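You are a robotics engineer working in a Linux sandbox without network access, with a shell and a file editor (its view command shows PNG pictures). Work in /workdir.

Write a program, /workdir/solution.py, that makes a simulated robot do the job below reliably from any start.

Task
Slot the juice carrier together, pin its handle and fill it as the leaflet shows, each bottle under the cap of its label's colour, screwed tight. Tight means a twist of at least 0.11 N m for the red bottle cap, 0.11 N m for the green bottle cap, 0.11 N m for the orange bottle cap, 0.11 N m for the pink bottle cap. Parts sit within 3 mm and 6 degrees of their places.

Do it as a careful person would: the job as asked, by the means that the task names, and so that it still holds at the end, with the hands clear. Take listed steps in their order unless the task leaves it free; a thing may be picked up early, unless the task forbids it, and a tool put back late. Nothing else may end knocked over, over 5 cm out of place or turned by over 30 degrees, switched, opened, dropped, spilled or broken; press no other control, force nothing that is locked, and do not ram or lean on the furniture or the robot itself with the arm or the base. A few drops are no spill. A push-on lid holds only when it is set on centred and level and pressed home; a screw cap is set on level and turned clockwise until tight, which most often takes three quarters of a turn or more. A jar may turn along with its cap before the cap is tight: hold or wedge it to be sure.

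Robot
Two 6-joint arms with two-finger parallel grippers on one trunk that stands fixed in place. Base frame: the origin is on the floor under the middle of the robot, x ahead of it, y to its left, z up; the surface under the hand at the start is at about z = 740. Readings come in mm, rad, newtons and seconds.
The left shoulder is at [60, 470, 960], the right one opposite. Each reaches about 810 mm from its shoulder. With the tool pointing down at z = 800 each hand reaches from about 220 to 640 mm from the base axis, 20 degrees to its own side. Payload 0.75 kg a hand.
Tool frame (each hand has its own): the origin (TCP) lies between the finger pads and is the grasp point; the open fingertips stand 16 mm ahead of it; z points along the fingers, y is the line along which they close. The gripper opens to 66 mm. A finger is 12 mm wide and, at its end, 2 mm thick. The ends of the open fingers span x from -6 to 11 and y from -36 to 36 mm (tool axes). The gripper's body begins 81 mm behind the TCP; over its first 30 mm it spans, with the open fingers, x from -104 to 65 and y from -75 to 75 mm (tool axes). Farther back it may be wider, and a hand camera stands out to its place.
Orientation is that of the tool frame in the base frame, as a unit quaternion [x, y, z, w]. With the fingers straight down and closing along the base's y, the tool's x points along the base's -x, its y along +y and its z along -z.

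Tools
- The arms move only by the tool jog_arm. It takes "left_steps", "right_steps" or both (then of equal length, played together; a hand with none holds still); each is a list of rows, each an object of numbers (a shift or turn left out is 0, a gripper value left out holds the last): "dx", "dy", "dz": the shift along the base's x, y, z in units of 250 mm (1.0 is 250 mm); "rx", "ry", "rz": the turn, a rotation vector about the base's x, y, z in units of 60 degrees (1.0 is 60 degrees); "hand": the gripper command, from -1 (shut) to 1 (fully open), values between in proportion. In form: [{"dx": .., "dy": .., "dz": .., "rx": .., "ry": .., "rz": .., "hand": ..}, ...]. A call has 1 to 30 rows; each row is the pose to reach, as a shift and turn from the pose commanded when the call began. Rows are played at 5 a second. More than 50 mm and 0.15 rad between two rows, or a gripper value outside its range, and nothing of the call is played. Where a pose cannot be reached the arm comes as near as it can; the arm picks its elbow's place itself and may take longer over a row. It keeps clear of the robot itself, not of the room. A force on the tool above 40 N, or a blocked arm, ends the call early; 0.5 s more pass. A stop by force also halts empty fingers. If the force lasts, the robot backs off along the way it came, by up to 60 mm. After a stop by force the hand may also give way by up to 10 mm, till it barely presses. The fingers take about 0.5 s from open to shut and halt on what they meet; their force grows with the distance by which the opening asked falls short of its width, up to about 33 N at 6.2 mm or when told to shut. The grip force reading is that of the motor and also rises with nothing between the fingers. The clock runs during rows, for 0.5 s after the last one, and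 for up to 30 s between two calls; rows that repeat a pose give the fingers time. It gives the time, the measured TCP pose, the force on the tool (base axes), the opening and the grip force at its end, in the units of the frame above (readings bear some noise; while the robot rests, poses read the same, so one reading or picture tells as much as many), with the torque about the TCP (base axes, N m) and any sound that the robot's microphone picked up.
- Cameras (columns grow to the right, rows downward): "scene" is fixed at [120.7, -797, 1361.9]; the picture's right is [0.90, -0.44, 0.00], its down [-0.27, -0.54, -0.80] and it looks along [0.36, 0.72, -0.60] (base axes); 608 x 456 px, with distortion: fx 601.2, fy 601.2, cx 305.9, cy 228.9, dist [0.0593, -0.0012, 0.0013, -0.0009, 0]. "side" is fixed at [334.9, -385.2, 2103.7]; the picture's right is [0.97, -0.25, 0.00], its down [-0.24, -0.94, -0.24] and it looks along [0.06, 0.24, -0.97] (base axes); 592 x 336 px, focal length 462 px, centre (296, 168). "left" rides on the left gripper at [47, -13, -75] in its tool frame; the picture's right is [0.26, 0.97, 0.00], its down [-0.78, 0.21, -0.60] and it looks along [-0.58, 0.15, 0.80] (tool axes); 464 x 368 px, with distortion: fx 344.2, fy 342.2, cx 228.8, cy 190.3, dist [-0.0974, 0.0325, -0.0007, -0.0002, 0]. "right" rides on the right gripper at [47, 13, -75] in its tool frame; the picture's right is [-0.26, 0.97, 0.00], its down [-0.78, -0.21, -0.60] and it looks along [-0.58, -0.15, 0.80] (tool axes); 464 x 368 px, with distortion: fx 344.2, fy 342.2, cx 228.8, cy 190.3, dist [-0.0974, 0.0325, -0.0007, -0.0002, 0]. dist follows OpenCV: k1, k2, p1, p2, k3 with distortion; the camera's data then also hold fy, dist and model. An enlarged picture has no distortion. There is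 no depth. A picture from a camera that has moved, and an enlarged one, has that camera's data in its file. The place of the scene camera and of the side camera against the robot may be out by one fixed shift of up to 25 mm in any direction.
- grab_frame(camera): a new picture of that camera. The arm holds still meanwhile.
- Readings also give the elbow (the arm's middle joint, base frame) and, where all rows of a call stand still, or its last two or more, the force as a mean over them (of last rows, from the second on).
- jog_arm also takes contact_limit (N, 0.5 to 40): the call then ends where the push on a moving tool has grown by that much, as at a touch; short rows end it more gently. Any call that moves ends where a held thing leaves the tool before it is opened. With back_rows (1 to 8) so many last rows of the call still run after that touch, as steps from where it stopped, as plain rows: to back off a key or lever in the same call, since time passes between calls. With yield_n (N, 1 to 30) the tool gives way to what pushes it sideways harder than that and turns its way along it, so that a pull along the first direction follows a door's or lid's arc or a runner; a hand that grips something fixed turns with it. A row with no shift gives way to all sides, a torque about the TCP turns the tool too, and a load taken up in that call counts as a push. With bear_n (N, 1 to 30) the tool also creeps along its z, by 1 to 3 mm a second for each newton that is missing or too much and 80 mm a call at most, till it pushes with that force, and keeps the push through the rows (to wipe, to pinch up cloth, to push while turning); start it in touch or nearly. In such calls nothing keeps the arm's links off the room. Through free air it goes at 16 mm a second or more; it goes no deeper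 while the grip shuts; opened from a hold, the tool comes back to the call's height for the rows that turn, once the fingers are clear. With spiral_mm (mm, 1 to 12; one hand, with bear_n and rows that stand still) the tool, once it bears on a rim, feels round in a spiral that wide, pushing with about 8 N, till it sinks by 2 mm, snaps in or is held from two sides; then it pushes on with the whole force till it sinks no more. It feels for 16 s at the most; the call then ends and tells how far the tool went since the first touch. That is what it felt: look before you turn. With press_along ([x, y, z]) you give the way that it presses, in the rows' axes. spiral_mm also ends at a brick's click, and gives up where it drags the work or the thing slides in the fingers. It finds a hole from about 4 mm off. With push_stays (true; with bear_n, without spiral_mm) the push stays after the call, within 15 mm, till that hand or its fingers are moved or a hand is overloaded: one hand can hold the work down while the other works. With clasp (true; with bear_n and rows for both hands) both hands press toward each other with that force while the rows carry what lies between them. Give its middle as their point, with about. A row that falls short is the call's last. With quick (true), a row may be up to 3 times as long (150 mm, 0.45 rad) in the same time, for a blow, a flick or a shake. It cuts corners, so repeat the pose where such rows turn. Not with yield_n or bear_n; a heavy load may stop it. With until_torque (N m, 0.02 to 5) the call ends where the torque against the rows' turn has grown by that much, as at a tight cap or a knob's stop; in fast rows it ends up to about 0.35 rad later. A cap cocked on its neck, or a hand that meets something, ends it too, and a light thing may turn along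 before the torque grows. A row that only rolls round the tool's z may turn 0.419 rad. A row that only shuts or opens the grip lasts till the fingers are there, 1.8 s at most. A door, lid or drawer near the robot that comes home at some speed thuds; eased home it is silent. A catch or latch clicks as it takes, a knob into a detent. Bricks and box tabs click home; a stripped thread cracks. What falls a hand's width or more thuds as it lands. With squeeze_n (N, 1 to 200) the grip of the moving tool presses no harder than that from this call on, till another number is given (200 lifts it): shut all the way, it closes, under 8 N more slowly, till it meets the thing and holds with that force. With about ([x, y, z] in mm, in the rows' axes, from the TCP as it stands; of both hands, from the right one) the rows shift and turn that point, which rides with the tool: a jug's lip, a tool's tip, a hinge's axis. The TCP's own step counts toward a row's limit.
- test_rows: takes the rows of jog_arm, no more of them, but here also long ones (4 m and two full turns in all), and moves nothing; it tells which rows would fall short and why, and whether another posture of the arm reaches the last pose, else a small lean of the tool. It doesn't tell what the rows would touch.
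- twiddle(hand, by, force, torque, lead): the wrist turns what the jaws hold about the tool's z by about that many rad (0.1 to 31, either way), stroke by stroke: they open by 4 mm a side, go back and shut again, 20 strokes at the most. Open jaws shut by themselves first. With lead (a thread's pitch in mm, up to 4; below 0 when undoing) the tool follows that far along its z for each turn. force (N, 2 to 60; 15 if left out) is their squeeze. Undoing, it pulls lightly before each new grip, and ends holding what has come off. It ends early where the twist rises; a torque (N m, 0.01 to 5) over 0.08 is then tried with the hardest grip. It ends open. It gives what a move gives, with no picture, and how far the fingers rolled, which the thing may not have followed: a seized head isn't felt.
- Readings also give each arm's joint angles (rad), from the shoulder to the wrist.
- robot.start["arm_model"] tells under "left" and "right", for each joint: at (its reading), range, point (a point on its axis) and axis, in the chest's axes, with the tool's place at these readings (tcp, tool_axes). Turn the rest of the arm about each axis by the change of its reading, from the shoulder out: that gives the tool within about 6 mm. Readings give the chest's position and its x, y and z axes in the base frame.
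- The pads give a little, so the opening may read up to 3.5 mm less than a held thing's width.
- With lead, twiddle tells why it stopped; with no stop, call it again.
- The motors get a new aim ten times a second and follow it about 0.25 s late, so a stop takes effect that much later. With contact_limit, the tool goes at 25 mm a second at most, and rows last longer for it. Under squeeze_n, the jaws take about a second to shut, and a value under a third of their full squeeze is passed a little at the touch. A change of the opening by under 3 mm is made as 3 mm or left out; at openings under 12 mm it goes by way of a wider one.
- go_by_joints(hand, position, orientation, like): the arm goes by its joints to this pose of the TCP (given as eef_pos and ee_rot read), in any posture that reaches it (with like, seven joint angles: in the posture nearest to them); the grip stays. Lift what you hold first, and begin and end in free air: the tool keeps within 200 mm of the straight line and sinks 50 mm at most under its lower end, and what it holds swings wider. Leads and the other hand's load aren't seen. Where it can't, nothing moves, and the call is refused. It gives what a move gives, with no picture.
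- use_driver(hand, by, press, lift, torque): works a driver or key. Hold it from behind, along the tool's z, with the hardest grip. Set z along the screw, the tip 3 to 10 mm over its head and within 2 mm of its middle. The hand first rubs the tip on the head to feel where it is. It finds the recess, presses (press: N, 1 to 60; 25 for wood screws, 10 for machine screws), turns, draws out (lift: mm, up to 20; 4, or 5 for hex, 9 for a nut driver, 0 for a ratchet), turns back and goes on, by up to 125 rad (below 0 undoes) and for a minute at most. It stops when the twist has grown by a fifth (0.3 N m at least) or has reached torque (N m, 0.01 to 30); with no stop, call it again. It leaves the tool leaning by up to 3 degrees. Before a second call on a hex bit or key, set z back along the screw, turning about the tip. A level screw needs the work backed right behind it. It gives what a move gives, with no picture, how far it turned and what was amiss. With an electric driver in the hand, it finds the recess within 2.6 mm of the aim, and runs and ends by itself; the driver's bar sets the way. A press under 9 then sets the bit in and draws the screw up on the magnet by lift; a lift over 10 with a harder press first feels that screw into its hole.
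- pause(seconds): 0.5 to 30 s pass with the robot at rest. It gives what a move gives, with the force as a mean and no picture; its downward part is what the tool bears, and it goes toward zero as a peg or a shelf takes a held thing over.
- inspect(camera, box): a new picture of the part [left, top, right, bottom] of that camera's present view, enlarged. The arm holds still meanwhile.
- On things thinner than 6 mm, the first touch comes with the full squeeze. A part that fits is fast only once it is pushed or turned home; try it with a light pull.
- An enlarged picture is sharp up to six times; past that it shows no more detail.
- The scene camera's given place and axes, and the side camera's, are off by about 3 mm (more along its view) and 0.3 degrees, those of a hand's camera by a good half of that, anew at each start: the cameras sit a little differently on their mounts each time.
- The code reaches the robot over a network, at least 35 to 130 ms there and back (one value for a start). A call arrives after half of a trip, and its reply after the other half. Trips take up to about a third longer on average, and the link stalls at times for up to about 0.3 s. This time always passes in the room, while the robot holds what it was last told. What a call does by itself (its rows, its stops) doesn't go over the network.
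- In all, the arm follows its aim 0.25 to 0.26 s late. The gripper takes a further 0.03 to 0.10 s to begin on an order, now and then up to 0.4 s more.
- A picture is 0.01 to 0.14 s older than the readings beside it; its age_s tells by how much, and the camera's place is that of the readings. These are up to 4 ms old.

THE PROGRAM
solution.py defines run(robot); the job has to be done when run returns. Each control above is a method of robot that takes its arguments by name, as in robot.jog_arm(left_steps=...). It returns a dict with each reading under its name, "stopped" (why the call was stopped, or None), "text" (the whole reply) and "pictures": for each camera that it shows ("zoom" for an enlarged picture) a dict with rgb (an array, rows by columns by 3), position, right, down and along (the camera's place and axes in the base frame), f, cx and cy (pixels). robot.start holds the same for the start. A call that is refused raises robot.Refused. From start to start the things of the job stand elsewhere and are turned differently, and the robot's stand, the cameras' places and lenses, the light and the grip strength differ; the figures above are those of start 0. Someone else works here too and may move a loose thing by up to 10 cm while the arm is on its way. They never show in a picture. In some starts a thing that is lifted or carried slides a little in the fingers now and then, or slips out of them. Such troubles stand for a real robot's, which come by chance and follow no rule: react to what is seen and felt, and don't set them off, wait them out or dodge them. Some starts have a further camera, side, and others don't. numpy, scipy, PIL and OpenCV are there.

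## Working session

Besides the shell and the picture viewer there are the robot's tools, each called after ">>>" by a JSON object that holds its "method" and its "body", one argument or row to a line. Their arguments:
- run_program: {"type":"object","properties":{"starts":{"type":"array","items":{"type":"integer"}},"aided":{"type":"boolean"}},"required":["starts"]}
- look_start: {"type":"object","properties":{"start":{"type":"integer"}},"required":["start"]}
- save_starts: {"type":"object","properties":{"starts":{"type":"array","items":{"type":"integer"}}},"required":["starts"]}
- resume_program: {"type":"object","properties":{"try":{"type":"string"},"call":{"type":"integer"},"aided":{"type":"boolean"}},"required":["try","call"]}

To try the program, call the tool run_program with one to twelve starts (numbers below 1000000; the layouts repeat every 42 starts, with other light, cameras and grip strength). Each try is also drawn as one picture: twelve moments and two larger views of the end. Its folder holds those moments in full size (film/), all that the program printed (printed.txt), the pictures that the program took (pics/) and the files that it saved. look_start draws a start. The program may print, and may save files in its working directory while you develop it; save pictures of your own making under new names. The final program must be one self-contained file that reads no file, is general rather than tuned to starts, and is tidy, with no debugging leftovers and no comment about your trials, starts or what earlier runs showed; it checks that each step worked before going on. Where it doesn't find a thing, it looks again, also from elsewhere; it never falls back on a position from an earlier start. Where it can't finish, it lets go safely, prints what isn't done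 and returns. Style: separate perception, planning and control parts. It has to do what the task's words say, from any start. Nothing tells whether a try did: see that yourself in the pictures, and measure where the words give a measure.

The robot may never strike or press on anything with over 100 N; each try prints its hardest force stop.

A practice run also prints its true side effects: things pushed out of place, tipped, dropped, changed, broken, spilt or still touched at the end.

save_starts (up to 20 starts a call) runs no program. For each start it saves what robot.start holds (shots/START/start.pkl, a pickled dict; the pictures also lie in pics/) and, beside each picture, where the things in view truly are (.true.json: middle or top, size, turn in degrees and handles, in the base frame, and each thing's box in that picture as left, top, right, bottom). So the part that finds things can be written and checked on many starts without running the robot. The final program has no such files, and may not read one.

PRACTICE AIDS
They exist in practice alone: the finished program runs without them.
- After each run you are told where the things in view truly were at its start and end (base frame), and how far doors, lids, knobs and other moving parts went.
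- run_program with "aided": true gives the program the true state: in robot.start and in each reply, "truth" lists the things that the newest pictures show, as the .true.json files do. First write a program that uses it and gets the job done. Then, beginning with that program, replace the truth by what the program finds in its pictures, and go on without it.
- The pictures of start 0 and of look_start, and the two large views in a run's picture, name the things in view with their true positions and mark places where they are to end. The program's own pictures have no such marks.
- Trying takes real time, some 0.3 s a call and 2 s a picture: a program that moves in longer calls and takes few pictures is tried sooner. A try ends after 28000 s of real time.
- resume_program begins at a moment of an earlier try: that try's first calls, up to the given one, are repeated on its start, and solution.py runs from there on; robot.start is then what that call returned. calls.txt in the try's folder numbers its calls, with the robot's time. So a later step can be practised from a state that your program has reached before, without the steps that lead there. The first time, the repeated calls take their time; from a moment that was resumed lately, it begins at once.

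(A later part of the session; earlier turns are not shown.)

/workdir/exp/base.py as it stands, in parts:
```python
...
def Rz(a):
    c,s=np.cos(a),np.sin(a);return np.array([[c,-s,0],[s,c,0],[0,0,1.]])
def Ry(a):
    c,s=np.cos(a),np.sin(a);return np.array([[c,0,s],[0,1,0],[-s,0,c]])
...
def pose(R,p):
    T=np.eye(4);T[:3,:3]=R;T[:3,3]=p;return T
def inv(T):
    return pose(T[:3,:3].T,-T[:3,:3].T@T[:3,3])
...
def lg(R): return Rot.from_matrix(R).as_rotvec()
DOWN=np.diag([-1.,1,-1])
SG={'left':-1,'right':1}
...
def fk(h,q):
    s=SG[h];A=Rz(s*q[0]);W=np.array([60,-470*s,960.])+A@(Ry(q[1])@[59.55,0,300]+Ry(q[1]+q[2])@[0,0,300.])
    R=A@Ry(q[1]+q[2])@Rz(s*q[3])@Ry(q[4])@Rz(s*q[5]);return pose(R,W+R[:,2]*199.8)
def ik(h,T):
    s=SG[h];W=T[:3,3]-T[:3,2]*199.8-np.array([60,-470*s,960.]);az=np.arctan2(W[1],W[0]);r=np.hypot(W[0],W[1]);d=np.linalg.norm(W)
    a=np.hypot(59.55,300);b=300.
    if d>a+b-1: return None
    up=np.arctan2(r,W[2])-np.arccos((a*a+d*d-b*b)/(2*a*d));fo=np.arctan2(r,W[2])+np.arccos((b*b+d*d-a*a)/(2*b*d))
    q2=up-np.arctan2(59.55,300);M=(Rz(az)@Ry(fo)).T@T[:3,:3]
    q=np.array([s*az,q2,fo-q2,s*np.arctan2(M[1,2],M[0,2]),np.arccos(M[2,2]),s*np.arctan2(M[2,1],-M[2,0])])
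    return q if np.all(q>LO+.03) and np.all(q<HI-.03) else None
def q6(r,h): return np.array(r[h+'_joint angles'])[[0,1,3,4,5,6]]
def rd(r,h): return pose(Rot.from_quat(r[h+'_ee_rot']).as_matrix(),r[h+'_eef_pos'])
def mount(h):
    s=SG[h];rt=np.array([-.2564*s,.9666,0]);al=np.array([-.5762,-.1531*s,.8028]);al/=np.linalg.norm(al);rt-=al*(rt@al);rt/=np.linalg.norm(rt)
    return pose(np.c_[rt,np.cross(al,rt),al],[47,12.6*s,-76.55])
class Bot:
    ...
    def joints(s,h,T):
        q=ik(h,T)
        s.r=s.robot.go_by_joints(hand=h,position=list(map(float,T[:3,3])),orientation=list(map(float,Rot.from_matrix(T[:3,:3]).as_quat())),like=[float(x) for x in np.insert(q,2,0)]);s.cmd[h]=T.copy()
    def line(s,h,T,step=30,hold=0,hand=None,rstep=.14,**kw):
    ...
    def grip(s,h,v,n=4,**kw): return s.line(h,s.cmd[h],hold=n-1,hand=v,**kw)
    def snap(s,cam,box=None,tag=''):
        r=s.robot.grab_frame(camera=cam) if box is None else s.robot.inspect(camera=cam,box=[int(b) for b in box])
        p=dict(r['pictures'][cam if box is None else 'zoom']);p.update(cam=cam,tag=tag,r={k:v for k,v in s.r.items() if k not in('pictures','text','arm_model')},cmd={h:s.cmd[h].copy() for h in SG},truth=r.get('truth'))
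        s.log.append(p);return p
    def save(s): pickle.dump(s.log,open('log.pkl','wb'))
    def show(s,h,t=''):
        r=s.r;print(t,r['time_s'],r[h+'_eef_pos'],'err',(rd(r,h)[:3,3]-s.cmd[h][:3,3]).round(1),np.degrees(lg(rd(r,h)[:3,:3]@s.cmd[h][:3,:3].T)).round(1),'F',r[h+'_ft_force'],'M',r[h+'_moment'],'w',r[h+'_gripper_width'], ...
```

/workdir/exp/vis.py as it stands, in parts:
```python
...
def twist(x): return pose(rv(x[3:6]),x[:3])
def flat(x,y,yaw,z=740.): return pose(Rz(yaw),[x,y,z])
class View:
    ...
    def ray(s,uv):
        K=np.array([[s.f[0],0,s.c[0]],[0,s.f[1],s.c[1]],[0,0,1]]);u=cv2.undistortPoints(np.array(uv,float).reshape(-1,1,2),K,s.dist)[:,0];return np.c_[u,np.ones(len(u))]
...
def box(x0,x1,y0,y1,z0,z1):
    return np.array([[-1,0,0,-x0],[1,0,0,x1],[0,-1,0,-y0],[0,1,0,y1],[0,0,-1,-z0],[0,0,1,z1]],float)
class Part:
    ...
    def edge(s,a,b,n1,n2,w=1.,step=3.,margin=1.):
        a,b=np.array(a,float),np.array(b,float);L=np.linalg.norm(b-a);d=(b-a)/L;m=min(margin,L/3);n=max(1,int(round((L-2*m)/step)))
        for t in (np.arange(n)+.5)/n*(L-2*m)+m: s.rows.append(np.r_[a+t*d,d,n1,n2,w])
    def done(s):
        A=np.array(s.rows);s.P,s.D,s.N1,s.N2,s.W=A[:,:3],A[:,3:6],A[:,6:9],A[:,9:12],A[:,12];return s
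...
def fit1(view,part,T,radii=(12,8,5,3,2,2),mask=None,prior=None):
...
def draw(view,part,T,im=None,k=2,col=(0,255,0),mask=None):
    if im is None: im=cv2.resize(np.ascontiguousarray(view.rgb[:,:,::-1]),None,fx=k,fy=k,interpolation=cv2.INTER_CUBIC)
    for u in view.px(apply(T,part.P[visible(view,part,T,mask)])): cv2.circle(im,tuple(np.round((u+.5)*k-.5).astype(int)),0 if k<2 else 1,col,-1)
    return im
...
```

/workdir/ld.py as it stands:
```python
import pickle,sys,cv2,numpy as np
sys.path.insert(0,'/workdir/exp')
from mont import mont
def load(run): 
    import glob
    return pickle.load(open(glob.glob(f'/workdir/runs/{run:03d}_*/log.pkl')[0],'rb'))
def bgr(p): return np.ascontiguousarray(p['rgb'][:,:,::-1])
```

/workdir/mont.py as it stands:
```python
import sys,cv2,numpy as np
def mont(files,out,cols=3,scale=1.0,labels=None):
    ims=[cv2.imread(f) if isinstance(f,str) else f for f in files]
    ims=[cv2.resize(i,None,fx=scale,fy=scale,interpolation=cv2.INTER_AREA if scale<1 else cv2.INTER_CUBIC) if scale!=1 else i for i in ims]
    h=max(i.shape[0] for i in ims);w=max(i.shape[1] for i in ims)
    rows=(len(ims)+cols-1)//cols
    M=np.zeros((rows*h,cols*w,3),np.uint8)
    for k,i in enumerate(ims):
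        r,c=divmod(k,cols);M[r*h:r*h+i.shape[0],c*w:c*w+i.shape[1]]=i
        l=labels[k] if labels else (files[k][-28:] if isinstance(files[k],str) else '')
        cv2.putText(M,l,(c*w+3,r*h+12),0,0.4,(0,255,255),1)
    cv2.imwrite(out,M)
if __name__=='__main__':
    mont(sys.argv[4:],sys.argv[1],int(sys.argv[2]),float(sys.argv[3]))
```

View /workdir/v/a.png

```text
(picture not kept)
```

```bash
cd /workdir; python3 - <<'E'
from ld import *
from vis import *
L=load(5);D={k:T for k,T,f in pickle.load(open('t1.pkl','rb'))}
def bp(k,uv,ax,val,off=(0,0)):
    v=View(L[k]);F=inv(D[k]);d=v.ray((np.array(uv)-off+.5)/2-.5)@F[:3,:3].T;return (F[:3,3]+d*((val-F[ax,3])/d[:,ax:ax+1])).round(1).tolist()
print(bp(14,[(707,288),(820,279)],2,12));o=(0,748)
print(bp(62,[(92,846),(210,901)],2,12,o))
for y in(-10,-11,-12):
  print(y,bp(14,[(691,338),(808,333)],1,y),bp(62,[(47,900),(165,962),(122,886),(157,903),(146,918),(113,902)],1,y,o))
print(bp(78,[(1270,985),(1305,991),(1337,1005),(1372,1012)],2,12,(928,748)))
print(bp(54,[(1598,172),(1590,200),(1762,400),(1775,447)],1,-68,(928,0)))
print(bp(78,[(1060,855),(1400,958)],0,-102*np.sign(-bp(78,[(1270,985)],2,12,(928,748))[0][0]),(928,748)))
print(bp(62,[(352,815),(395,838),(258,1164),(220,1148)],2,12,o),bp(62,[(360,822),(390,839),(255,1153),(228,1141)],2,11,o))
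E
```

```text
[[-70.5, -10.8, 12.0], [-94.7, -10.5, 12.0]]
[[95.1, -9.4, 12.0], [73.4, -9.9, 12.0]]
-10 [[-72.2, -10.0, 36.1], [-96.1, -10.0, 37.9]] [[94.7, -10.0, 41.1], [74.7, -10.0, 43.2], [86.9, -10.0, 23.4], [80.7, -10.0, 23.4], [80.9, -10.0, 31.0], [86.6, -10.0, 30.9]]
-11 [[-72.9, -11.0, 38.4], [-96.4, -11.0, 40.1]] [[94.3, -11.0, 43.2], [74.6, -11.0, 45.3], [86.6, -11.0, 25.8], [80.4, -11.0, 25.8], [80.6, -11.0, 33.3], [86.2, -11.0, 33.2]]
-12 [[-73.5, -12.0, 40.7], [-96.8, -12.0, 42.4]] [[93.8, -12.0, 45.4], [74.4, -12.0, 47.5], [86.3, -12.0, 28.1], [80.2, -12.0, 28.1], [80.3, -12.0, 35.5], [85.9, -12.0, 35.5]]
[[94.9, 11.1, 12.0], [96.0, 3.8, 12.0], [95.2, -3.5, 12.0], [96.0, -11.1, 12.0]]
[[38.3, -68.0, -1.3], [39.0, -68.0, 8.4], [-35.7, -68.0, -1.9], [-43.7, -68.0, 6.7]]
[[102.0, 57.0, -1.2], [102.0, -16.8, -6.8]]
[[55.6, -34.8, 12.0], [47.5, -34.7, 12.0], [47.5, 37.2, 12.0], [56.0, 37.3, 12.0]] [[53.9, -34.1, 11.0], [48.1, -33.9, 11.0], [48.9, 35.7, 11.0], [55.0, 35.6, 11.0]]
```

```bash
cd /workdir; cat > t2.py <<'E'
from ld import *
from vis import *
def floor_model(g):
    m=Part();L,Wd,Hh=g['L'],g['W'],14
    for s in(-1,1):
        m.edge([-L+8,s*Wd,Hh],[L-8,s*Wd,Hh],Z,s*Y);m.edge([s*L,-Wd+8,Hh],[s*L,Wd-8,Hh],Z,s*X)
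        m.edge([-L+8,s*Wd,g['z0']],[L-8,s*Wd,g['z0']],s*Y,s*Y,w=.3);m.edge([s*L,-Wd+8,g['z0']],[s*L,Wd-8,g['z0']],s*X,s*X,w=.3)
    for c in(-g['p'],0,g['p']):
        for s in(-1,1):
            a,b,ch=g['sw'],g['sl'],g['ch'];n=-s*X*.7+Z*.7
            m.edge([c+s*g['so'],-33,Hh],[c+s*g['so'],33,Hh],Z,Z,w=.3)
            m.edge([c+s*a,-33,Hh-ch],[c+s*a,33,Hh-ch],n,n);n=-s*Y*.7+Z*.7
            m.edge([c-2.5,s*b,Hh-ch],[c+2.5,s*b,Hh-ch],n,n,step=1.5)
    for s in(-1,1):
        for t in(-1,1):
            x=sorted([s*g['x0'],s*g['x1']]);y=sorted([t*g['y0'],t*g['y1']]);m.solids.append(box(*x,*y,0,g['ph']-1))
            for xx,sx in zip(x,(-1,1)):
                for yy,sy in zip(y,(-1,1)): m.edge([xx,yy,Hh],[xx,yy,40],sx*X,sy*Y)
            m.edge([s*75,t*g['y1'],g['ph']],[s*93,t*g['y1'],g['ph']],Z,t*Y)
            m.edge([s*75,t*g['y1'],Hh],[s*93,t*g['y1'],Hh],t*Y,t*Y)
            for zz in(g['h0'],g['h1']): m.edge([s*81,t*g['y1'],zz],[s*87,t*g['y1'],zz],t*Y,t*Y,step=1)
            for xx in(g['hx0'],g['hx1']): m.edge([s*xx,t*g['y1'],26],[s*xx,t*g['y1'],32],t*Y,t*Y,step=1)
    return m.done()
L=load(5);g=dict(L=102,W=68,z0=0,p=52,sw=3.1,so=4.2,sl=35.1,ch=1,x0=73,x1=95,y0=3.6,y1=11,ph=44,h0=26,h1=32,hx0=81,hx1=87)
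masks={h:cv2.dilate((np.percentile([p['rgb'].max(2) for p in L if p['cam']==h and not p['tag']],90,axis=0)<75).astype(np.uint8),np.ones((9,9))) for h in SG}
D=[[k,View(L[k]),None if L[k]['tag'] else masks[L[k]['cam']],T@pose(np.eye(3),[0,0,-2]),None] for k,T,f in pickle.load(open('t1.pkl','rb'))]
keys=list(g)
for it in range(12):
    m=floor_model(g);H=np.eye(len(keys))*.1;B=np.zeros(len(keys));dm=[]
    for key in keys:
        mm=floor_model(dict(g,**{key:g[key]+1e-4}));dm.append((mm.P-m.P)/1e-4 if len(mm.P)==len(m.P) else -(floor_model(dict(g,**{key:g[key]-1e-4})).P-m.P)/1e-4)
    for d in D:
        k,v,mask,T,o=d;T,o=fit1(v,m,T,(4,3) if it<4 else (2,1.5),mask);d[3:]=T,o
        if not L[k]['tag']: continue
        A=np.c_[tuple((o['J'][:,:3]*(x[o['i']]@T[:3,:3].T)).sum(1) for x in dm)];W=o['W'][:,None];A=A-o['J']@np.linalg.solve(o['H'],o['J'].T@(W*A));H+=A.T@(W*A);B+=A.T@(W[:,0]*o['r'])
    H[0,0]+=1e7;x=np.linalg.solve(H,B)
    for key,dx in zip(keys,x): g[key]+=dx*1.4
    if it%4==3: print({k:round(float(v),2) for k,v in g.items()},np.mean([d[4]['frac'] for d in D]),np.mean([d[4]['rms'] for d in D]))
mont([draw(d[1],m,d[3]) for d in D if d[0] in(54,62)],'v/a.png',2,1)
pickle.dump([(d[0],d[3],d[4]['frac']) for d in D],open('t2.pkl','wb'))
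E
python3 t2.py
```

```text
{'L': 102.0, 'W': 67.97, 'z0': 0.73, 'p': 52.08, 'sw': 3.22, 'so': 3.7, 'sl': 35.26, 'ch': 1.04, 'x0': 73.21, 'x1': 95.15, 'y0': 3.34, 'y1': 11.41, 'ph': 41.12, 'h0': 25.05, 'h1': 31.39, 'hx0': 80.95, 'hx1': 87.48} 0.9828627537298038 0.3941927228885412
{'L': 102.0, 'W': 68.23, 'z0': 1.0, 'p': 52.07, 'sw': 3.2, 'so': 3.18, 'sl': 35.25, 'ch': 0.52, 'x0': 73.14, 'x1': 95.15, 'y0': 3.35, 'y1': 11.44, 'ph': 41.5, 'h0': 25.21, 'h1': 31.67, 'hx0': 80.86, 'hx1': 87.47} 0.9438823714155763 0.322705692521012
{'L': 102.0, 'W': 68.24, 'z0': 1.03, 'p': 52.06, 'sw': 3.2, 'so': 3.18, 'sl': 35.25, 'ch': 0.51, 'x0': 73.14, 'x1': 95.15, 'y0': 3.35, 'y1': 11.44, 'ph': 41.5, 'h0': 25.23, 'h1': 31.68, 'hx0': 80.86, 'hx1': 87.46} 0.943576214915068 0.32347093724528597
```

View /workdir/v/a.png

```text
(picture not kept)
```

```bash
cd /workdir; cat > t3.py <<'E'
from ld import *
from vis import *
from scipy.optimize import least_squares
np.set_printoptions(precision=2,suppress=True,linewidth=200)
L=load(5);D={k:T for k,T,f in pickle.load(open('t2.pkl','rb'))}
def frames(h,q):
    s=SG[h];A=Rz(s*q[0]);S=np.array([60,-470*s,960.]);E=S+A@Ry(q[1])@[59.55,0,300];F=A@Ry(q[1]+q[2]);W=E+F@[0,0,300.];G=F@Rz(s*q[3]);R=G@Ry(q[4])@Rz(s*q[5])
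    return [S,S,E,W,W,W],[s*Z,A[:,1],A[:,1],s*F[:,2],G[:,1],s*R[:,2]],R
def grav(h,q):
    P,A,R=frames(h,q);ms=[(1,.79,P[1]+(P[2]-P[1])*.7),(2,.32,P[2]+(P[3]-P[2])*.35),(3,.41,P[2]+(P[3]-P[2])*.85),(4,.115,P[3]+R[:,2]*40),(5,.7,P[3]+R[:,2]*110+R[:,0]*-10)]
    return np.array([sum(m*9.81*np.cross(c-P[j],-Z)@A[j]/1000 for k,m,c in ms if k>=j) for j in range(6)])
for h in SG:
    K=[k for k in D if L[k]['cam']==h and not L[k]['tag']];Q=np.array([ik(h,rd(L[k]['r'],h)) for k in K]);Q0=np.array([q6(L[k]['r'],h) for k in K]);QC=np.array([ik(h,L[k]['cmd'][h]) for k in K]);G=np.array([grav(h,q) for q in Q]);dq=np.diff(np.r_[QC[:1],QC],axis=0)
    print(h,'Q-Q0',(Q-Q0).std(0)*1e3)
    def res(x,mode):
        out=[]
        for k,q,g,qc in zip(K,Q,G,QC):
            e=x[:6]*.01
            if mode>0: e=e+x[18:24]*g*.01
            if mode>1: e=e+x[24:30]*np.tanh(g/.05)*.01
            if mode>2: e=e+x[30:36]*(q-Q.mean(0))*.01
            if mode>3: e=e+x[36:42]*(qc-q)
            T=inv(fk(h,q+e)@mount(h)@twist(x[6:12]*[1,1,1,.01,.01,.01]))@flat(370,49,np.radians(-92))@twist(x[12:18]*[1,1,1,.01,.01,.01])
            E=inv(T)@D[k];out+=[E[:3,3],lg(E[:3,:3])*200]
        return np.r_[np.concatenate(out),x[:6]*.03,x[6:9]*.2,x[9:12]*1,x[12:15]*1,x[15:17]*10,x[17]*.5,x[18:]*.03]
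    for mode in range(5):
        s=least_squares(res,np.zeros(42),args=(mode,));r=s.fun[:6*len(K)].reshape(-1,6);print(mode,'rms',r.std(0));x=s.x
        print('   off',x[:6],'cam',x[6:12],'fl',x[12:18],'\n   comp',x[18:24],'back',x[24:30],'scale',x[30:36],'lag',x[36:])
    for j in range(6):
        A=np.c_[np.ones(len(K)),G[:,j],np.sign(dq[:,j])][1:];y=(Q-QC)[1:,j]*1e3;c=np.linalg.lstsq(A,y,rcond=None)[0];print('  joint',j,'track c,g,dir',c,'rms',(y-A@c).std(),'g range',G[:,j].min().round(2),G[:,j].max().round(2))
E
python3 t3.py
```

```text
left Q-Q0 [0.69 0.78 1.2  1.6  1.49 1.79]
0 rms [1.76 1.26 1.13 3.41 0.76 0.55]
   off [ 0.51  0.65 -0.77  0.43 -1.39  1.53] cam [ 0.65 -0.77  2.59  0.12  0.39  0.28] fl [ 1.1   0.9   1.23 -0.13 -0.03 -0.37] 
   comp [0. 0. 0. 0. 0. 0.] back [0. 0. 0. 0. 0. 0.] scale [0. 0. 0. 0. 0. 0.] lag [0. 0. 0. 0. 0. 0.]
1 rms [1.75 1.22 1.13 3.41 0.76 0.56]
   off [ 0.52  0.95 -1.69  0.43 -1.39  1.43] cam [ 0.63 -0.53  2.33  0.11  0.38  0.27] fl [ 0.97  0.8   1.15 -0.14 -0.01 -0.42] 
   comp [-0.   -0.04  0.27  0.07 -0.63  4.49] back [0. 0. 0. 0. 0. 0.] scale [0. 0. 0. 0. 0. 0.] lag [0. 0. 0. 0. 0. 0.]
2 rms [1.74 1.22 1.14 3.4  0.74 0.57]
   off [ 0.52  0.48 -0.86  0.43 -1.41  1.42] cam [ 0.62 -0.51  2.29  0.11  0.38  0.27] fl [ 0.97  0.8   1.14 -0.14 -0.01 -0.41] 
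   comp [  0.    -0.04   0.28   0.28  -0.57 -18.48] back [ 0.    0.48 -0.86 -0.07 -0.02  1.33] scale [0. 0. 0. 0. 0. 0.] lag [0. 0. 0. 0. 0. 0.]
3 rms [1.73 1.24 1.14 3.37 0.74 0.64]
   off [ 0.51  1.03 -0.78  0.6  -1.56  1.35] cam [ 0.51 -0.31  1.9   0.09  0.39  0.28] fl [ 0.72  0.59  1.23 -0.14 -0.02 -0.39] 
   comp [  0.    -0.23   0.32   1.76  -1.05 -15.32] back [-0.    1.03 -0.78 -0.04 -0.06  1.22] scale [ 0.07  0.55 -0.42  1.19 -0.42  0.04] lag [0. 0. 0. 0. 0. 0.]
4 rms [1.71 1.27 1.15 3.35 0.75 0.63]
   off [ 0.51  1.12 -0.85  0.56 -1.55  1.36] cam [ 0.51 -0.39  1.96  0.1   0.39  0.27] fl [ 0.67  0.56  1.24 -0.14 -0.02 -0.39] 
   comp [ -0.    -0.25   0.37   1.57  -0.93 -16.95] back [ 0.    1.06 -0.85 -0.06 -0.06  1.3 ] scale [ 0.12  0.7  -0.45  0.95 -0.48  0.03] lag [-0.09 -0.01  0.    0.08  0.07  0.1 ]
  joint 0 track c,g,dir [-0.15  0.   -0.93] rms 1.4354417704921874 g range 0.0 0.0
  joint 1 track c,g,dir [  4.07   1.86 -12.03] rms 3.1403383838262533 g range 3.54 8.71
  joint 2 track c,g,dir [-15.38   6.61  -7.97] rms 2.9518525079611617 g range 3.39 3.93
  joint 3 track c,g,dir [-0.21  6.82 -2.59] rms 2.8655602925895387 g range -0.48 0.42
  joint 4 track c,g,dir [-0.68  6.06 -3.27] rms 2.5818490203359574 g range -0.18 0.37
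  joint 5 track c,g,dir [-1.08 21.47 -3.28] rms 3.910530276218054 g range -0.02 0.04
right Q-Q0 [0.74 1.6  2.8  1.54 1.79 1.83]
0 rms [0.6  0.38 0.51 0.88 0.71 0.41]
   off [-0.16  0.15  0.46 -1.92  1.82  1.13] cam [-1.47 -1.48  2.94 -0.1  -0.05 -0.  ] fl [ 1.34 -0.71  0.74 -0.22 -0.03  0.51] 
   comp [0. 0. 0. 0. 0. 0.] back [0. 0. 0. 0. 0. 0.] scale [0. 0. 0. 0. 0. 0.] lag [0. 0. 0. 0. 0. 0.]
1 rms [0.55 0.39 0.6  0.69 0.7  0.37]
   off [-0.16  1.11  1.49 -1.91  1.78  1.22] cam [-1.28 -0.94  2.13 -0.12 -0.11 -0.05] fl [ 0.2  -0.09  0.9  -0.19  0.01  0.46] 
   comp [-0.   -0.06 -0.41 -0.76  0.01 -3.74] back [0. 0. 0. 0. 0. 0.] scale [0. 0. 0. 0. 0. 0.] lag [0. 0. 0. 0. 0. 0.]
2 rms [0.54 0.4  0.6  0.69 0.7  0.37]
   off [-0.16  0.56  0.71 -1.91  1.77  1.23] cam [-1.28 -0.93  2.1  -0.12 -0.11 -0.05] fl [ 0.21 -0.09  0.9  -0.19  0.01  0.45] 
   comp [ 0.   -0.06 -0.39 -0.63  0.03  1.63] back [-0.    0.56  0.71 -0.04 -0.01 -0.31] scale [0. 0. 0. 0. 0. 0.] lag [0. 0. 0. 0. 0. 0.]
3 rms [0.53 0.42 0.58 0.69 0.7  0.38]
   off [-0.17  0.66  0.45 -1.91  1.74  1.21] cam [-1.3  -0.77  1.77 -0.13 -0.1  -0.04] fl [ 0.04 -0.    0.87 -0.19  0.01  0.46] 
   comp [-0.   -0.06 -0.29 -0.58  0.14  2.3 ] back [-0.    0.66  0.45 -0.04 -0.02 -0.29] scale [-0.16  0.09  0.11  0.03  0.12 -0.02] lag [0. 0. 0. 0. 0. 0.]
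4 rms [0.52 0.4  0.54 0.69 0.7  0.35]
   off [-0.18  0.62  0.49 -1.9   1.71  1.18] cam [-1.32 -0.78  1.74 -0.12 -0.11 -0.05] fl [-0.02  0.03  0.89 -0.19  0.01  0.47] 
   comp [ 0.   -0.06 -0.32 -0.76  0.58  1.03] back [-0.    0.62  0.49 -0.05  0.   -0.23] scale [-0.14 -0.02  0.02 -0.12  0.18 -0.03] lag [ 0.06 -0.03 -0.02  0.04  0.11  0.11]
  joint 0 track c,g,dir [-0.1  0.   0.1] rms 1.2489299628477037 g range 0.0 0.0
  joint 1 track c,g,dir [  0.11   2.64 -11.55] rms 5.655060335433754 g range 5.35 9.79
  joint 2 track c,g,dir [ 63.6  -15.35  -4.28] rms 6.041602404037792 g range 3.53 3.96
  joint 3 track c,g,dir [-0.22 12.47 -1.97] rms 1.9741391389320486 g range -0.46 0.45
  joint 4 track c,g,dir [ 0.5   8.07 -3.89] rms 4.072389724376109 g range -0.17 0.42
  joint 5 track c,g,dir [-0.43 49.24 -2.77] rms 3.021400183309171 g range -0.03 0.04
```

```bash
cd /workdir; python3 - <<'E'
src=open('t3.py').read().split('for h in SG:')[0];exec(src)
for h in SG:
  K=[k for k in D if L[k]['cam']==h and not L[k]['tag']];Q0=np.array([q6(L[k]['r'],h) for k in K]);QC=np.array([ik(h,L[k]['cmd'][h]) for k in K])
  M=np.array([inv(rd(L[k]['r'],h))@View(L[k]).T for k in K]);print(h,'mount',M[:,:3,3].mean(0),M[:,:3,3].std(0));Mm=pose(Rot.from_matrix(M[:,:3,:3]).mean().as_matrix(),M[:,:3,3].mean(0))
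  def ik2(k):
      T=rd(L[k]['r'],h);T[:3,:3]=View(L[k]).T[:3,:3]@Mm[:3,:3].T;return ik(h,T)
  for nm,Q in (('joint',Q0),('pose',np.array([ik(h,rd(L[k]['r'],h)) for k in K])),('cam',np.array([ik2(k) for k in K]))):
    G=np.array([grav(h,q) for q in Q]);print(nm,(Q-Q0).std(0)*1e3)
    def res(x,mode):
        out=[]
        for k,q,g,qc in zip(K,Q,G,QC):
            e=x[:6]*.01
            if mode>0: e=e+x[18:24]*(g-G.mean(0))*.01
            if mode>1: e=e+x[24:30]*np.tanh(g/.05)*.01*[0,0,0,1,1,0]+x[30:36]*(q-Q.mean(0))*.01
            if mode>2: e=e+x[36:42]*np.tanh((qc-q)/.002)*.01
            T=inv(fk(h,q+e)@mount(h)@twist(x[6:12]*[1,1,1,.01,.01,.01]))@flat(370,49,np.radians(-92))@twist(x[12:18]*[1,1,1,.01,.01,.01])
            E=inv(T)@D[k];out+=[E[:3,3],lg(E[:3,:3])*200]
        return np.r_[np.concatenate(out),x[:6]*.03,x[6:9]*.1,x[9:12]*.5,x[12:15]*.5,x[15:17]*10,x[17]*.5,x[18:]*.1]
    for mode in (0,1,3):
        s=least_squares(res,np.zeros(42),args=(mode,),loss='soft_l1',f_scale=.5);r=s.fun[:6*len(K)].reshape(-1,6);print(' ',mode,'mad',np.median(np.abs(r),0)*1.48,'out',[k for k,a in zip(K,r) if np.abs(a).max()>2.5]);x=s.x
        if nm=='joint': print('   off',x[:6],'cam',x[6:12],'fl',x[12:18],'\n   comp',x[18:24],'back',x[24:30],'scale',x[30:36],'lag',x[36:])
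E
```

```text
left mount [ 47.01 -12.77 -76.27] [0.45 0.38 0.22]
joint [0. 0. 0. 0. 0. 0.]
  0 mad [0.45 0.36 0.77 1.08 0.59 0.48] out [4, 16, 17, 36, 37]
   off [ 0.51  0.87 -0.73  0.52 -1.5   2.1 ] cam [ 0.33 -1.57  1.84 -0.22  0.3   0.2 ] fl [ 1.4   0.75  0.31 -0.71 -0.01  0.16] 
   comp [0. 0. 0. 0. 0. 0.] back [0. 0. 0. 0. 0. 0.] scale [0. 0. 0. 0. 0. 0.] lag [0. 0. 0. 0. 0. 0.]
  1 mad [0.37 0.45 0.7  0.79 0.64 0.49] out [4, 16, 17, 36, 37]
   off [ 0.51  0.78 -0.65  0.52 -1.48  2.06] cam [ 0.34 -0.71  0.53 -0.23  0.31  0.21] fl [ 0.82  0.53  2.02 -0.7  -0.01  0.12] 
   comp [-0.    0.01 -0.02 -0.4  -0.61 -0.13] back [0. 0. 0. 0. 0. 0.] scale [0. 0. 0. 0. 0. 0.] lag [0. 0. 0. 0. 0. 0.]
  3 mad [0.43 0.43 0.69 0.6  0.64 0.54] out [4, 16, 17, 36, 37]
   off [ 0.53  0.46 -0.73  0.44 -1.46  2.09] cam [ 0.31 -0.78  0.58 -0.22  0.3   0.2 ] fl [ 1.13  0.68  1.85 -0.68 -0.02  0.11] 
   comp [-0.   -0.13  0.32 -0.36 -0.27 -0.23] back [ 0.   -0.   -0.   -0.1  -0.08  0.  ] scale [-0.    0.84  0.13 -0.15 -0.03  0.06] lag [ 0.04 -0.43  0.06  0.03  0.09  0.04]
pose [0.69 0.78 1.2  1.6  1.49 1.79]
  0 mad [0.33 0.29 0.47 1.14 0.48 0.42] out [4, 16, 17, 36, 37]
  1 mad [0.34 0.3  0.37 0.91 0.6  0.39] out [4, 16, 17, 36, 37]
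  3 mad [0.23 0.38 0.38 0.83 0.56 0.34] out [4, 16, 17, 37]
cam [0.64 0.75 1.   1.21 1.06 1.18]
  0 mad [0.18 0.22 0.5  1.2  0.56 0.3 ] out [4, 16, 17, 36, 37]
  1 mad [0.23 0.22 0.45 0.9  0.65 0.35] out [4, 16, 17, 36, 37]
  3 mad [0.22 0.27 0.41 0.83 0.62 0.35] out [4, 16, 17, 36, 37]
right mount [ 46.54  12.52 -76.06] [0.7  0.87 0.35]
joint [0. 0. 0. 0. 0. 0.]
  0 mad [0.36 0.32 0.55 0.89 0.77 0.38] out []
   off [-0.24  0.21  0.4  -1.9   1.89  1.37] cam [-1.51 -1.26  2.6  -0.17 -0.01  0.04] fl [ 2.02 -0.49  0.71 -0.4  -0.06  0.26] 
   comp [0. 0. 0. 0. 0. 0.] back [0. 0. 0. 0. 0. 0.] scale [0. 0. 0. 0. 0. 0.] lag [0. 0. 0. 0. 0. 0.]
  1 mad [0.39 0.44 0.57 0.54 0.51 0.36] out []
   off [-0.15  0.59 -0.06 -1.93  1.86  1.38] cam [-1.3  -0.67  1.68 -0.19 -0.06 -0.01] fl [ 0.62 -0.24  1.67 -0.28 -0.01  0.34] 
   comp [-0.   -0.03 -0.4  -0.79  0.05 -4.33] back [0. 0. 0. 0. 0. 0.] scale [0. 0. 0. 0. 0. 0.] lag [0. 0. 0. 0. 0. 0.]
  3 mad [0.4  0.34 0.57 0.54 0.57 0.4 ] out []
   off [-0.16  0.98 -0.05 -1.92  1.95  1.4 ] cam [-1.31 -0.7   1.72 -0.16 -0.07 -0.01] fl [ 0.69 -0.27  1.89 -0.29 -0.01  0.31] 
   comp [-0.    0.04 -0.33 -0.72  0.57 -2.96] back [ 0.    0.    0.   -0.08 -0.06 -0.  ] scale [ 0.03 -0.22  0.08 -0.26  0.1  -0.02] lag [0.06 0.46 0.02 0.09 0.02 0.04]
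pose [0.74 1.6  2.8  1.54 1.79 1.83]
  0 mad [0.35 0.34 0.45 0.92 0.82 0.39] out []
  1 mad [0.33 0.38 0.39 0.68 0.57 0.41] out []
  3 mad [0.42 0.28 0.42 0.54 0.54 0.4 ] out []
cam [0.6  1.08 1.75 0.83 1.17 0.98]
  0 mad [0.38 0.31 0.52 0.65 0.77 0.34] out []
  1 mad [0.32 0.28 0.46 0.51 0.47 0.39] out []
  3 mad [0.38 0.25 0.48 0.47 0.48 0.35] out []
```

```bash
cd /workdir; cat > exp/e2.py <<'E'
np.set_printoptions(precision=1,suppress=True,linewidth=200)
OFFS={'left':np.array([.51,.87,-.73,.52,-1.5,2.1])*.01,'right':np.array([-.2,.4,.3,-1.9,1.87,1.37])*.01}
def run(robot):
    b=Bot(robot);h='left'
    b.joints('right',pose(Rz(.5)@DOWN,[300,-400,1020]))
    T=pose(DOWN,[370,49,900]);b.joints(h,T);q0=ik(h,T)
    def Q(): return ik(h,rd(b.r,h))
    print('wait')
    for k in range(4): b.r=robot.pause(seconds=[.5,1,3,10][k]);print((Q()-q0)*1e3,b.r[h+'_ft_force'])
    for a in [0,8,16,24,26,28,30,32,28,24,20,16,12,8,4,0,-4,-8,-12,-30,-32,0,20,-20,10,-10,5,-5,0]:
        q=q0+a*1e-3;b.line(h,fk(h,q));print(a,(Q()-q0)*1e3,(q6(b.r,h)-q0)*1e3,b.r[h+'_ft_force'])
    b.r=robot.pause(seconds=5);print((Q()-q0)*1e3,b.r[h+'_ft_force'])
    # touch the table next to the floor, then push the floor
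    b.grip(h,-1);b.show(h,'shut');b.snap(h,tag='shut')
    b.line(h,pose(DOWN,[270,49,790]));b.show(h)
    for z in range(775,735,-4):
        b.line(h,pose(DOWN,[270,49,z]));b.show(h,z);print('   true z',fk(h,Q()+OFFS[h])[:3,3])
    b.line(h,pose(DOWN,[270,49,790]));b.line(h,pose(DOWN,[270,49,772]));b.show(h)
    for x in range(280,375,10):
        b.line(h,pose(DOWN,[x,49,772]));b.show(h,x)
    b.line(h,pose(DOWN,[330,49,900]));b.save()
E
cat exp/base.py exp/e2.py > solution.py
```

```text
(no output)
```

>>> {"method": "run_program", "body": {
  "starts": [11],
  "aided": true
}}

```text
start 11: the program ran to its end; ended at 77 s after 62 calls; force stops 1, the hardest at 40 N; side effects: none; picture: runs/006_start11/film.png
truly, at the start (base frame, mm): carrier floor middle [370.0, 49.0, 762.0], turned -92.0 degrees; cross board middle [328.0, 294.0, 775.0], turned -87.0 degrees; cross board middle [362.0, 296.0, 775.0], turned -87.0 degrees; cross board middle [396.0, 297.0, 775.0], turned -87.0 degrees; side board middle [430.0, 299.0, 770.0], turned -87.0 degrees; side board middle [464.0, 300.0, 770.0], turned -87.0 degrees; handle board middle [498.0, 302.0, 814.0], turned -87.0 degrees; locking pin middle [262.0, -114.0, 748.0], turned -131.0 degrees; locking pin middle [232.0, 134.0, 748.0], turned -92.0 degrees; pomegranate juice bottle middle [301.0, -178.0, 788.0], turned 109.0 degrees; apple juice bottle middle [512.0, 98.0, 788.0], turned -169.0 degrees; orange juice bottle middle [489.0, -219.0, 788.0], turned -115.0 degrees; raspberry juice bottle middle [396.0, -177.0, 788.0], turned -52.0 degrees; red bottle cap middle [447.0, -115.0, 747.0], turned -19.0 degrees; green bottle cap middle [520.0, -148.0, 747.0], turned -144.0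 degrees; orange bottle cap middle [580.0, -142.0, 747.0], turned 58.0 degrees
truly, at the end (base frame, mm): carrier floor middle [370.0, 49.0, 762.0], turned -92.0 degrees; cross board middle [328.0, 294.0, 775.0], turned -87.0 degrees; cross board middle [362.0, 296.0, 775.0], turned -87.0 degrees; cross board middle [396.0, 297.0, 775.0], turned -87.0 degrees; side board middle [430.0, 299.0, 770.0], turned -87.0 degrees; side board middle [464.0, 300.0, 770.0], turned -87.0 degrees; handle board middle [498.0, 302.0, 814.0], turned -87.0 degrees; locking pin middle [262.0, -114.0, 748.0], turned -131.0 degrees; locking pin middle [232.0, 134.0, 748.0], turned -92.0 degrees; pomegranate juice bottle middle [301.0, -178.0, 788.0], turned 109.0 degrees; apple juice bottle middle [512.0, 98.0, 788.0], turned -169.0 degrees; orange juice bottle middle [489.0, -219.0, 788.0], turned -115.0 degrees; raspberry juice bottle middle [396.0, -177.0, 788.0], turned -52.0 degrees; red bottle cap middle [447.0, -115.0, 747.0], turned -19.0 degrees; green bottle cap middle [520.0, -148.0, 747.0], turned -144.0 degrees; orange bottle cap middle [580.0, -142.0, 747.0], turned 58.0 degrees
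49.9, 757.0] err [-1.7  0.9 14. ] [ 0.5  0.1 -0.2] F [0.6, 0.3, -0.7] M [-0.22, -0.06, 0.02] w 0.0 0.0 stopped in row 1 (left hand): the force on the tool passed its limit at 40 N (the readings are from after the stop); the commanded pose is now the measured one ['stops so far: 1, the hardest at 40 N', 'stopped in row 1 (left hand): the force on the tool passed its limit at 40 N (the readings are from after the stop); the commanded pose is now the measured one']
   true z [267.2  44.8 754.6]
739 64.7 [268.3, 49.9, 756.9] err [-1.7  0.9 17.9] [ 0.5  0.1 -0.1] F [-2.2, 3.1, 4.8] M [0.21, 0.22, 0.03] w 0.0 0.0 None ['stops so far: 1, the hardest at 40 N']
   true z [267.2  44.8 754.5]
 66.6 [268.6, 49.5, 789.6] err [-1.4  0.5 17.6] [ 0.5  0.1 -0.1] F [-1.9, 4.1, 4.1] M [0.23, 0.16, 0.03] w 0.0 0.1 None ['stops so far: 1, the hardest at 40 N']
280 67.4 [277.7, 51.4, 788.0] err [-2.3  2.4 16. ] [0.5 0.1 0. ] F [-5.9, 12.0, 2.2] M [-0.3, -0.1, 0.03] w 0.0 0.0 None ['stops so far: 1, the hardest at 40 N']
290 68.3 [287.4, 51.4, 787.3] err [-2.6  2.4 15.3] [0.5 0.2 0. ] F [-6.0, 11.6, 1.6] M [-0.23, -0.13, 0.02] w 0.0 0.2 None ['stops so far: 1, the hardest at 40 N']
300 69.1 [297.0, 51.9, 787.0] err [-3.   2.9 15. ] [0.6 0.2 0. ] F [-7.6, 12.8, 2.6] M [-0.29, -0.11, 0.05] w 0.0 0.1 None ['stops so far: 1, the hardest at 40 N']
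310 70.0 [306.9, 51.5, 786.8] err [-3.1  2.5 14.8] [0.6 0.2 0. ] F [-7.2, 11.7, 2.1] M [-0.21, -0.11, 0.07] w 0.0 0.1 None ['stops so far: 1, the hardest at 40 N']
320 70.8 [317.6, 50.9, 787.3] err [-2.4  1.9 15.3] [0.6 0.2 0. ] F [-7.5, 13.1, 2.9] M [-0.26, -0.14, 0.03] w 0.0 0.0 None ['stops so far: 1, the hardest at 40 N']
330 71.7 [327.2, 50.9, 786.4] err [-2.8  1.9 14.4] [ 0.6  0.2 -0.1] F [-7.8, 12.5, 2.3] M [-0.21, -0.13, 0.01] w 0.0 0.0 None ['stops so far: 1, the hardest at 40 N']
340 72.5 [337.3, 51.6, 786.7] err [-2.7  2.6 14.7] [0.6 0.2 0. ] F [-7.9, 12.3, 2.1] M [-0.22, -0.14, 0.01] w 0.0 0.1 None ['stops so far: 1, the hardest at 40 N']
350 73.3 [347.1, 50.8, 786.6] err [-2.9  1.8 14.6] [ 0.6  0.2 -0.1] F [-7.7, 12.7, 1.6] M [-0.21, -0.14, 0.01] w 0.0 0.0 None ['stops so far: 1, the hardest at 40 N']
360 74.2 [357.2, 51.5, 786.6] err [-2.8  2.5 14.6] [0.6 0.2 0. ] F [-8.3, 12.4, 2.2] M [-0.22, -0.15, 0.01] w 0.0 0.1 None ['stops so far: 1, the hardest at 40 N']
370 75.1 [367.4, 51.7, 786.1] err [-2.6  2.7 14.1] [ 0.6  0.2 -0.1] F [-10.0, 12.4, 1.9] M [-0.28, -0.14, 0.01] w 0.0 0.2 None ['stops so far: 1, the hardest at 40 N']
```

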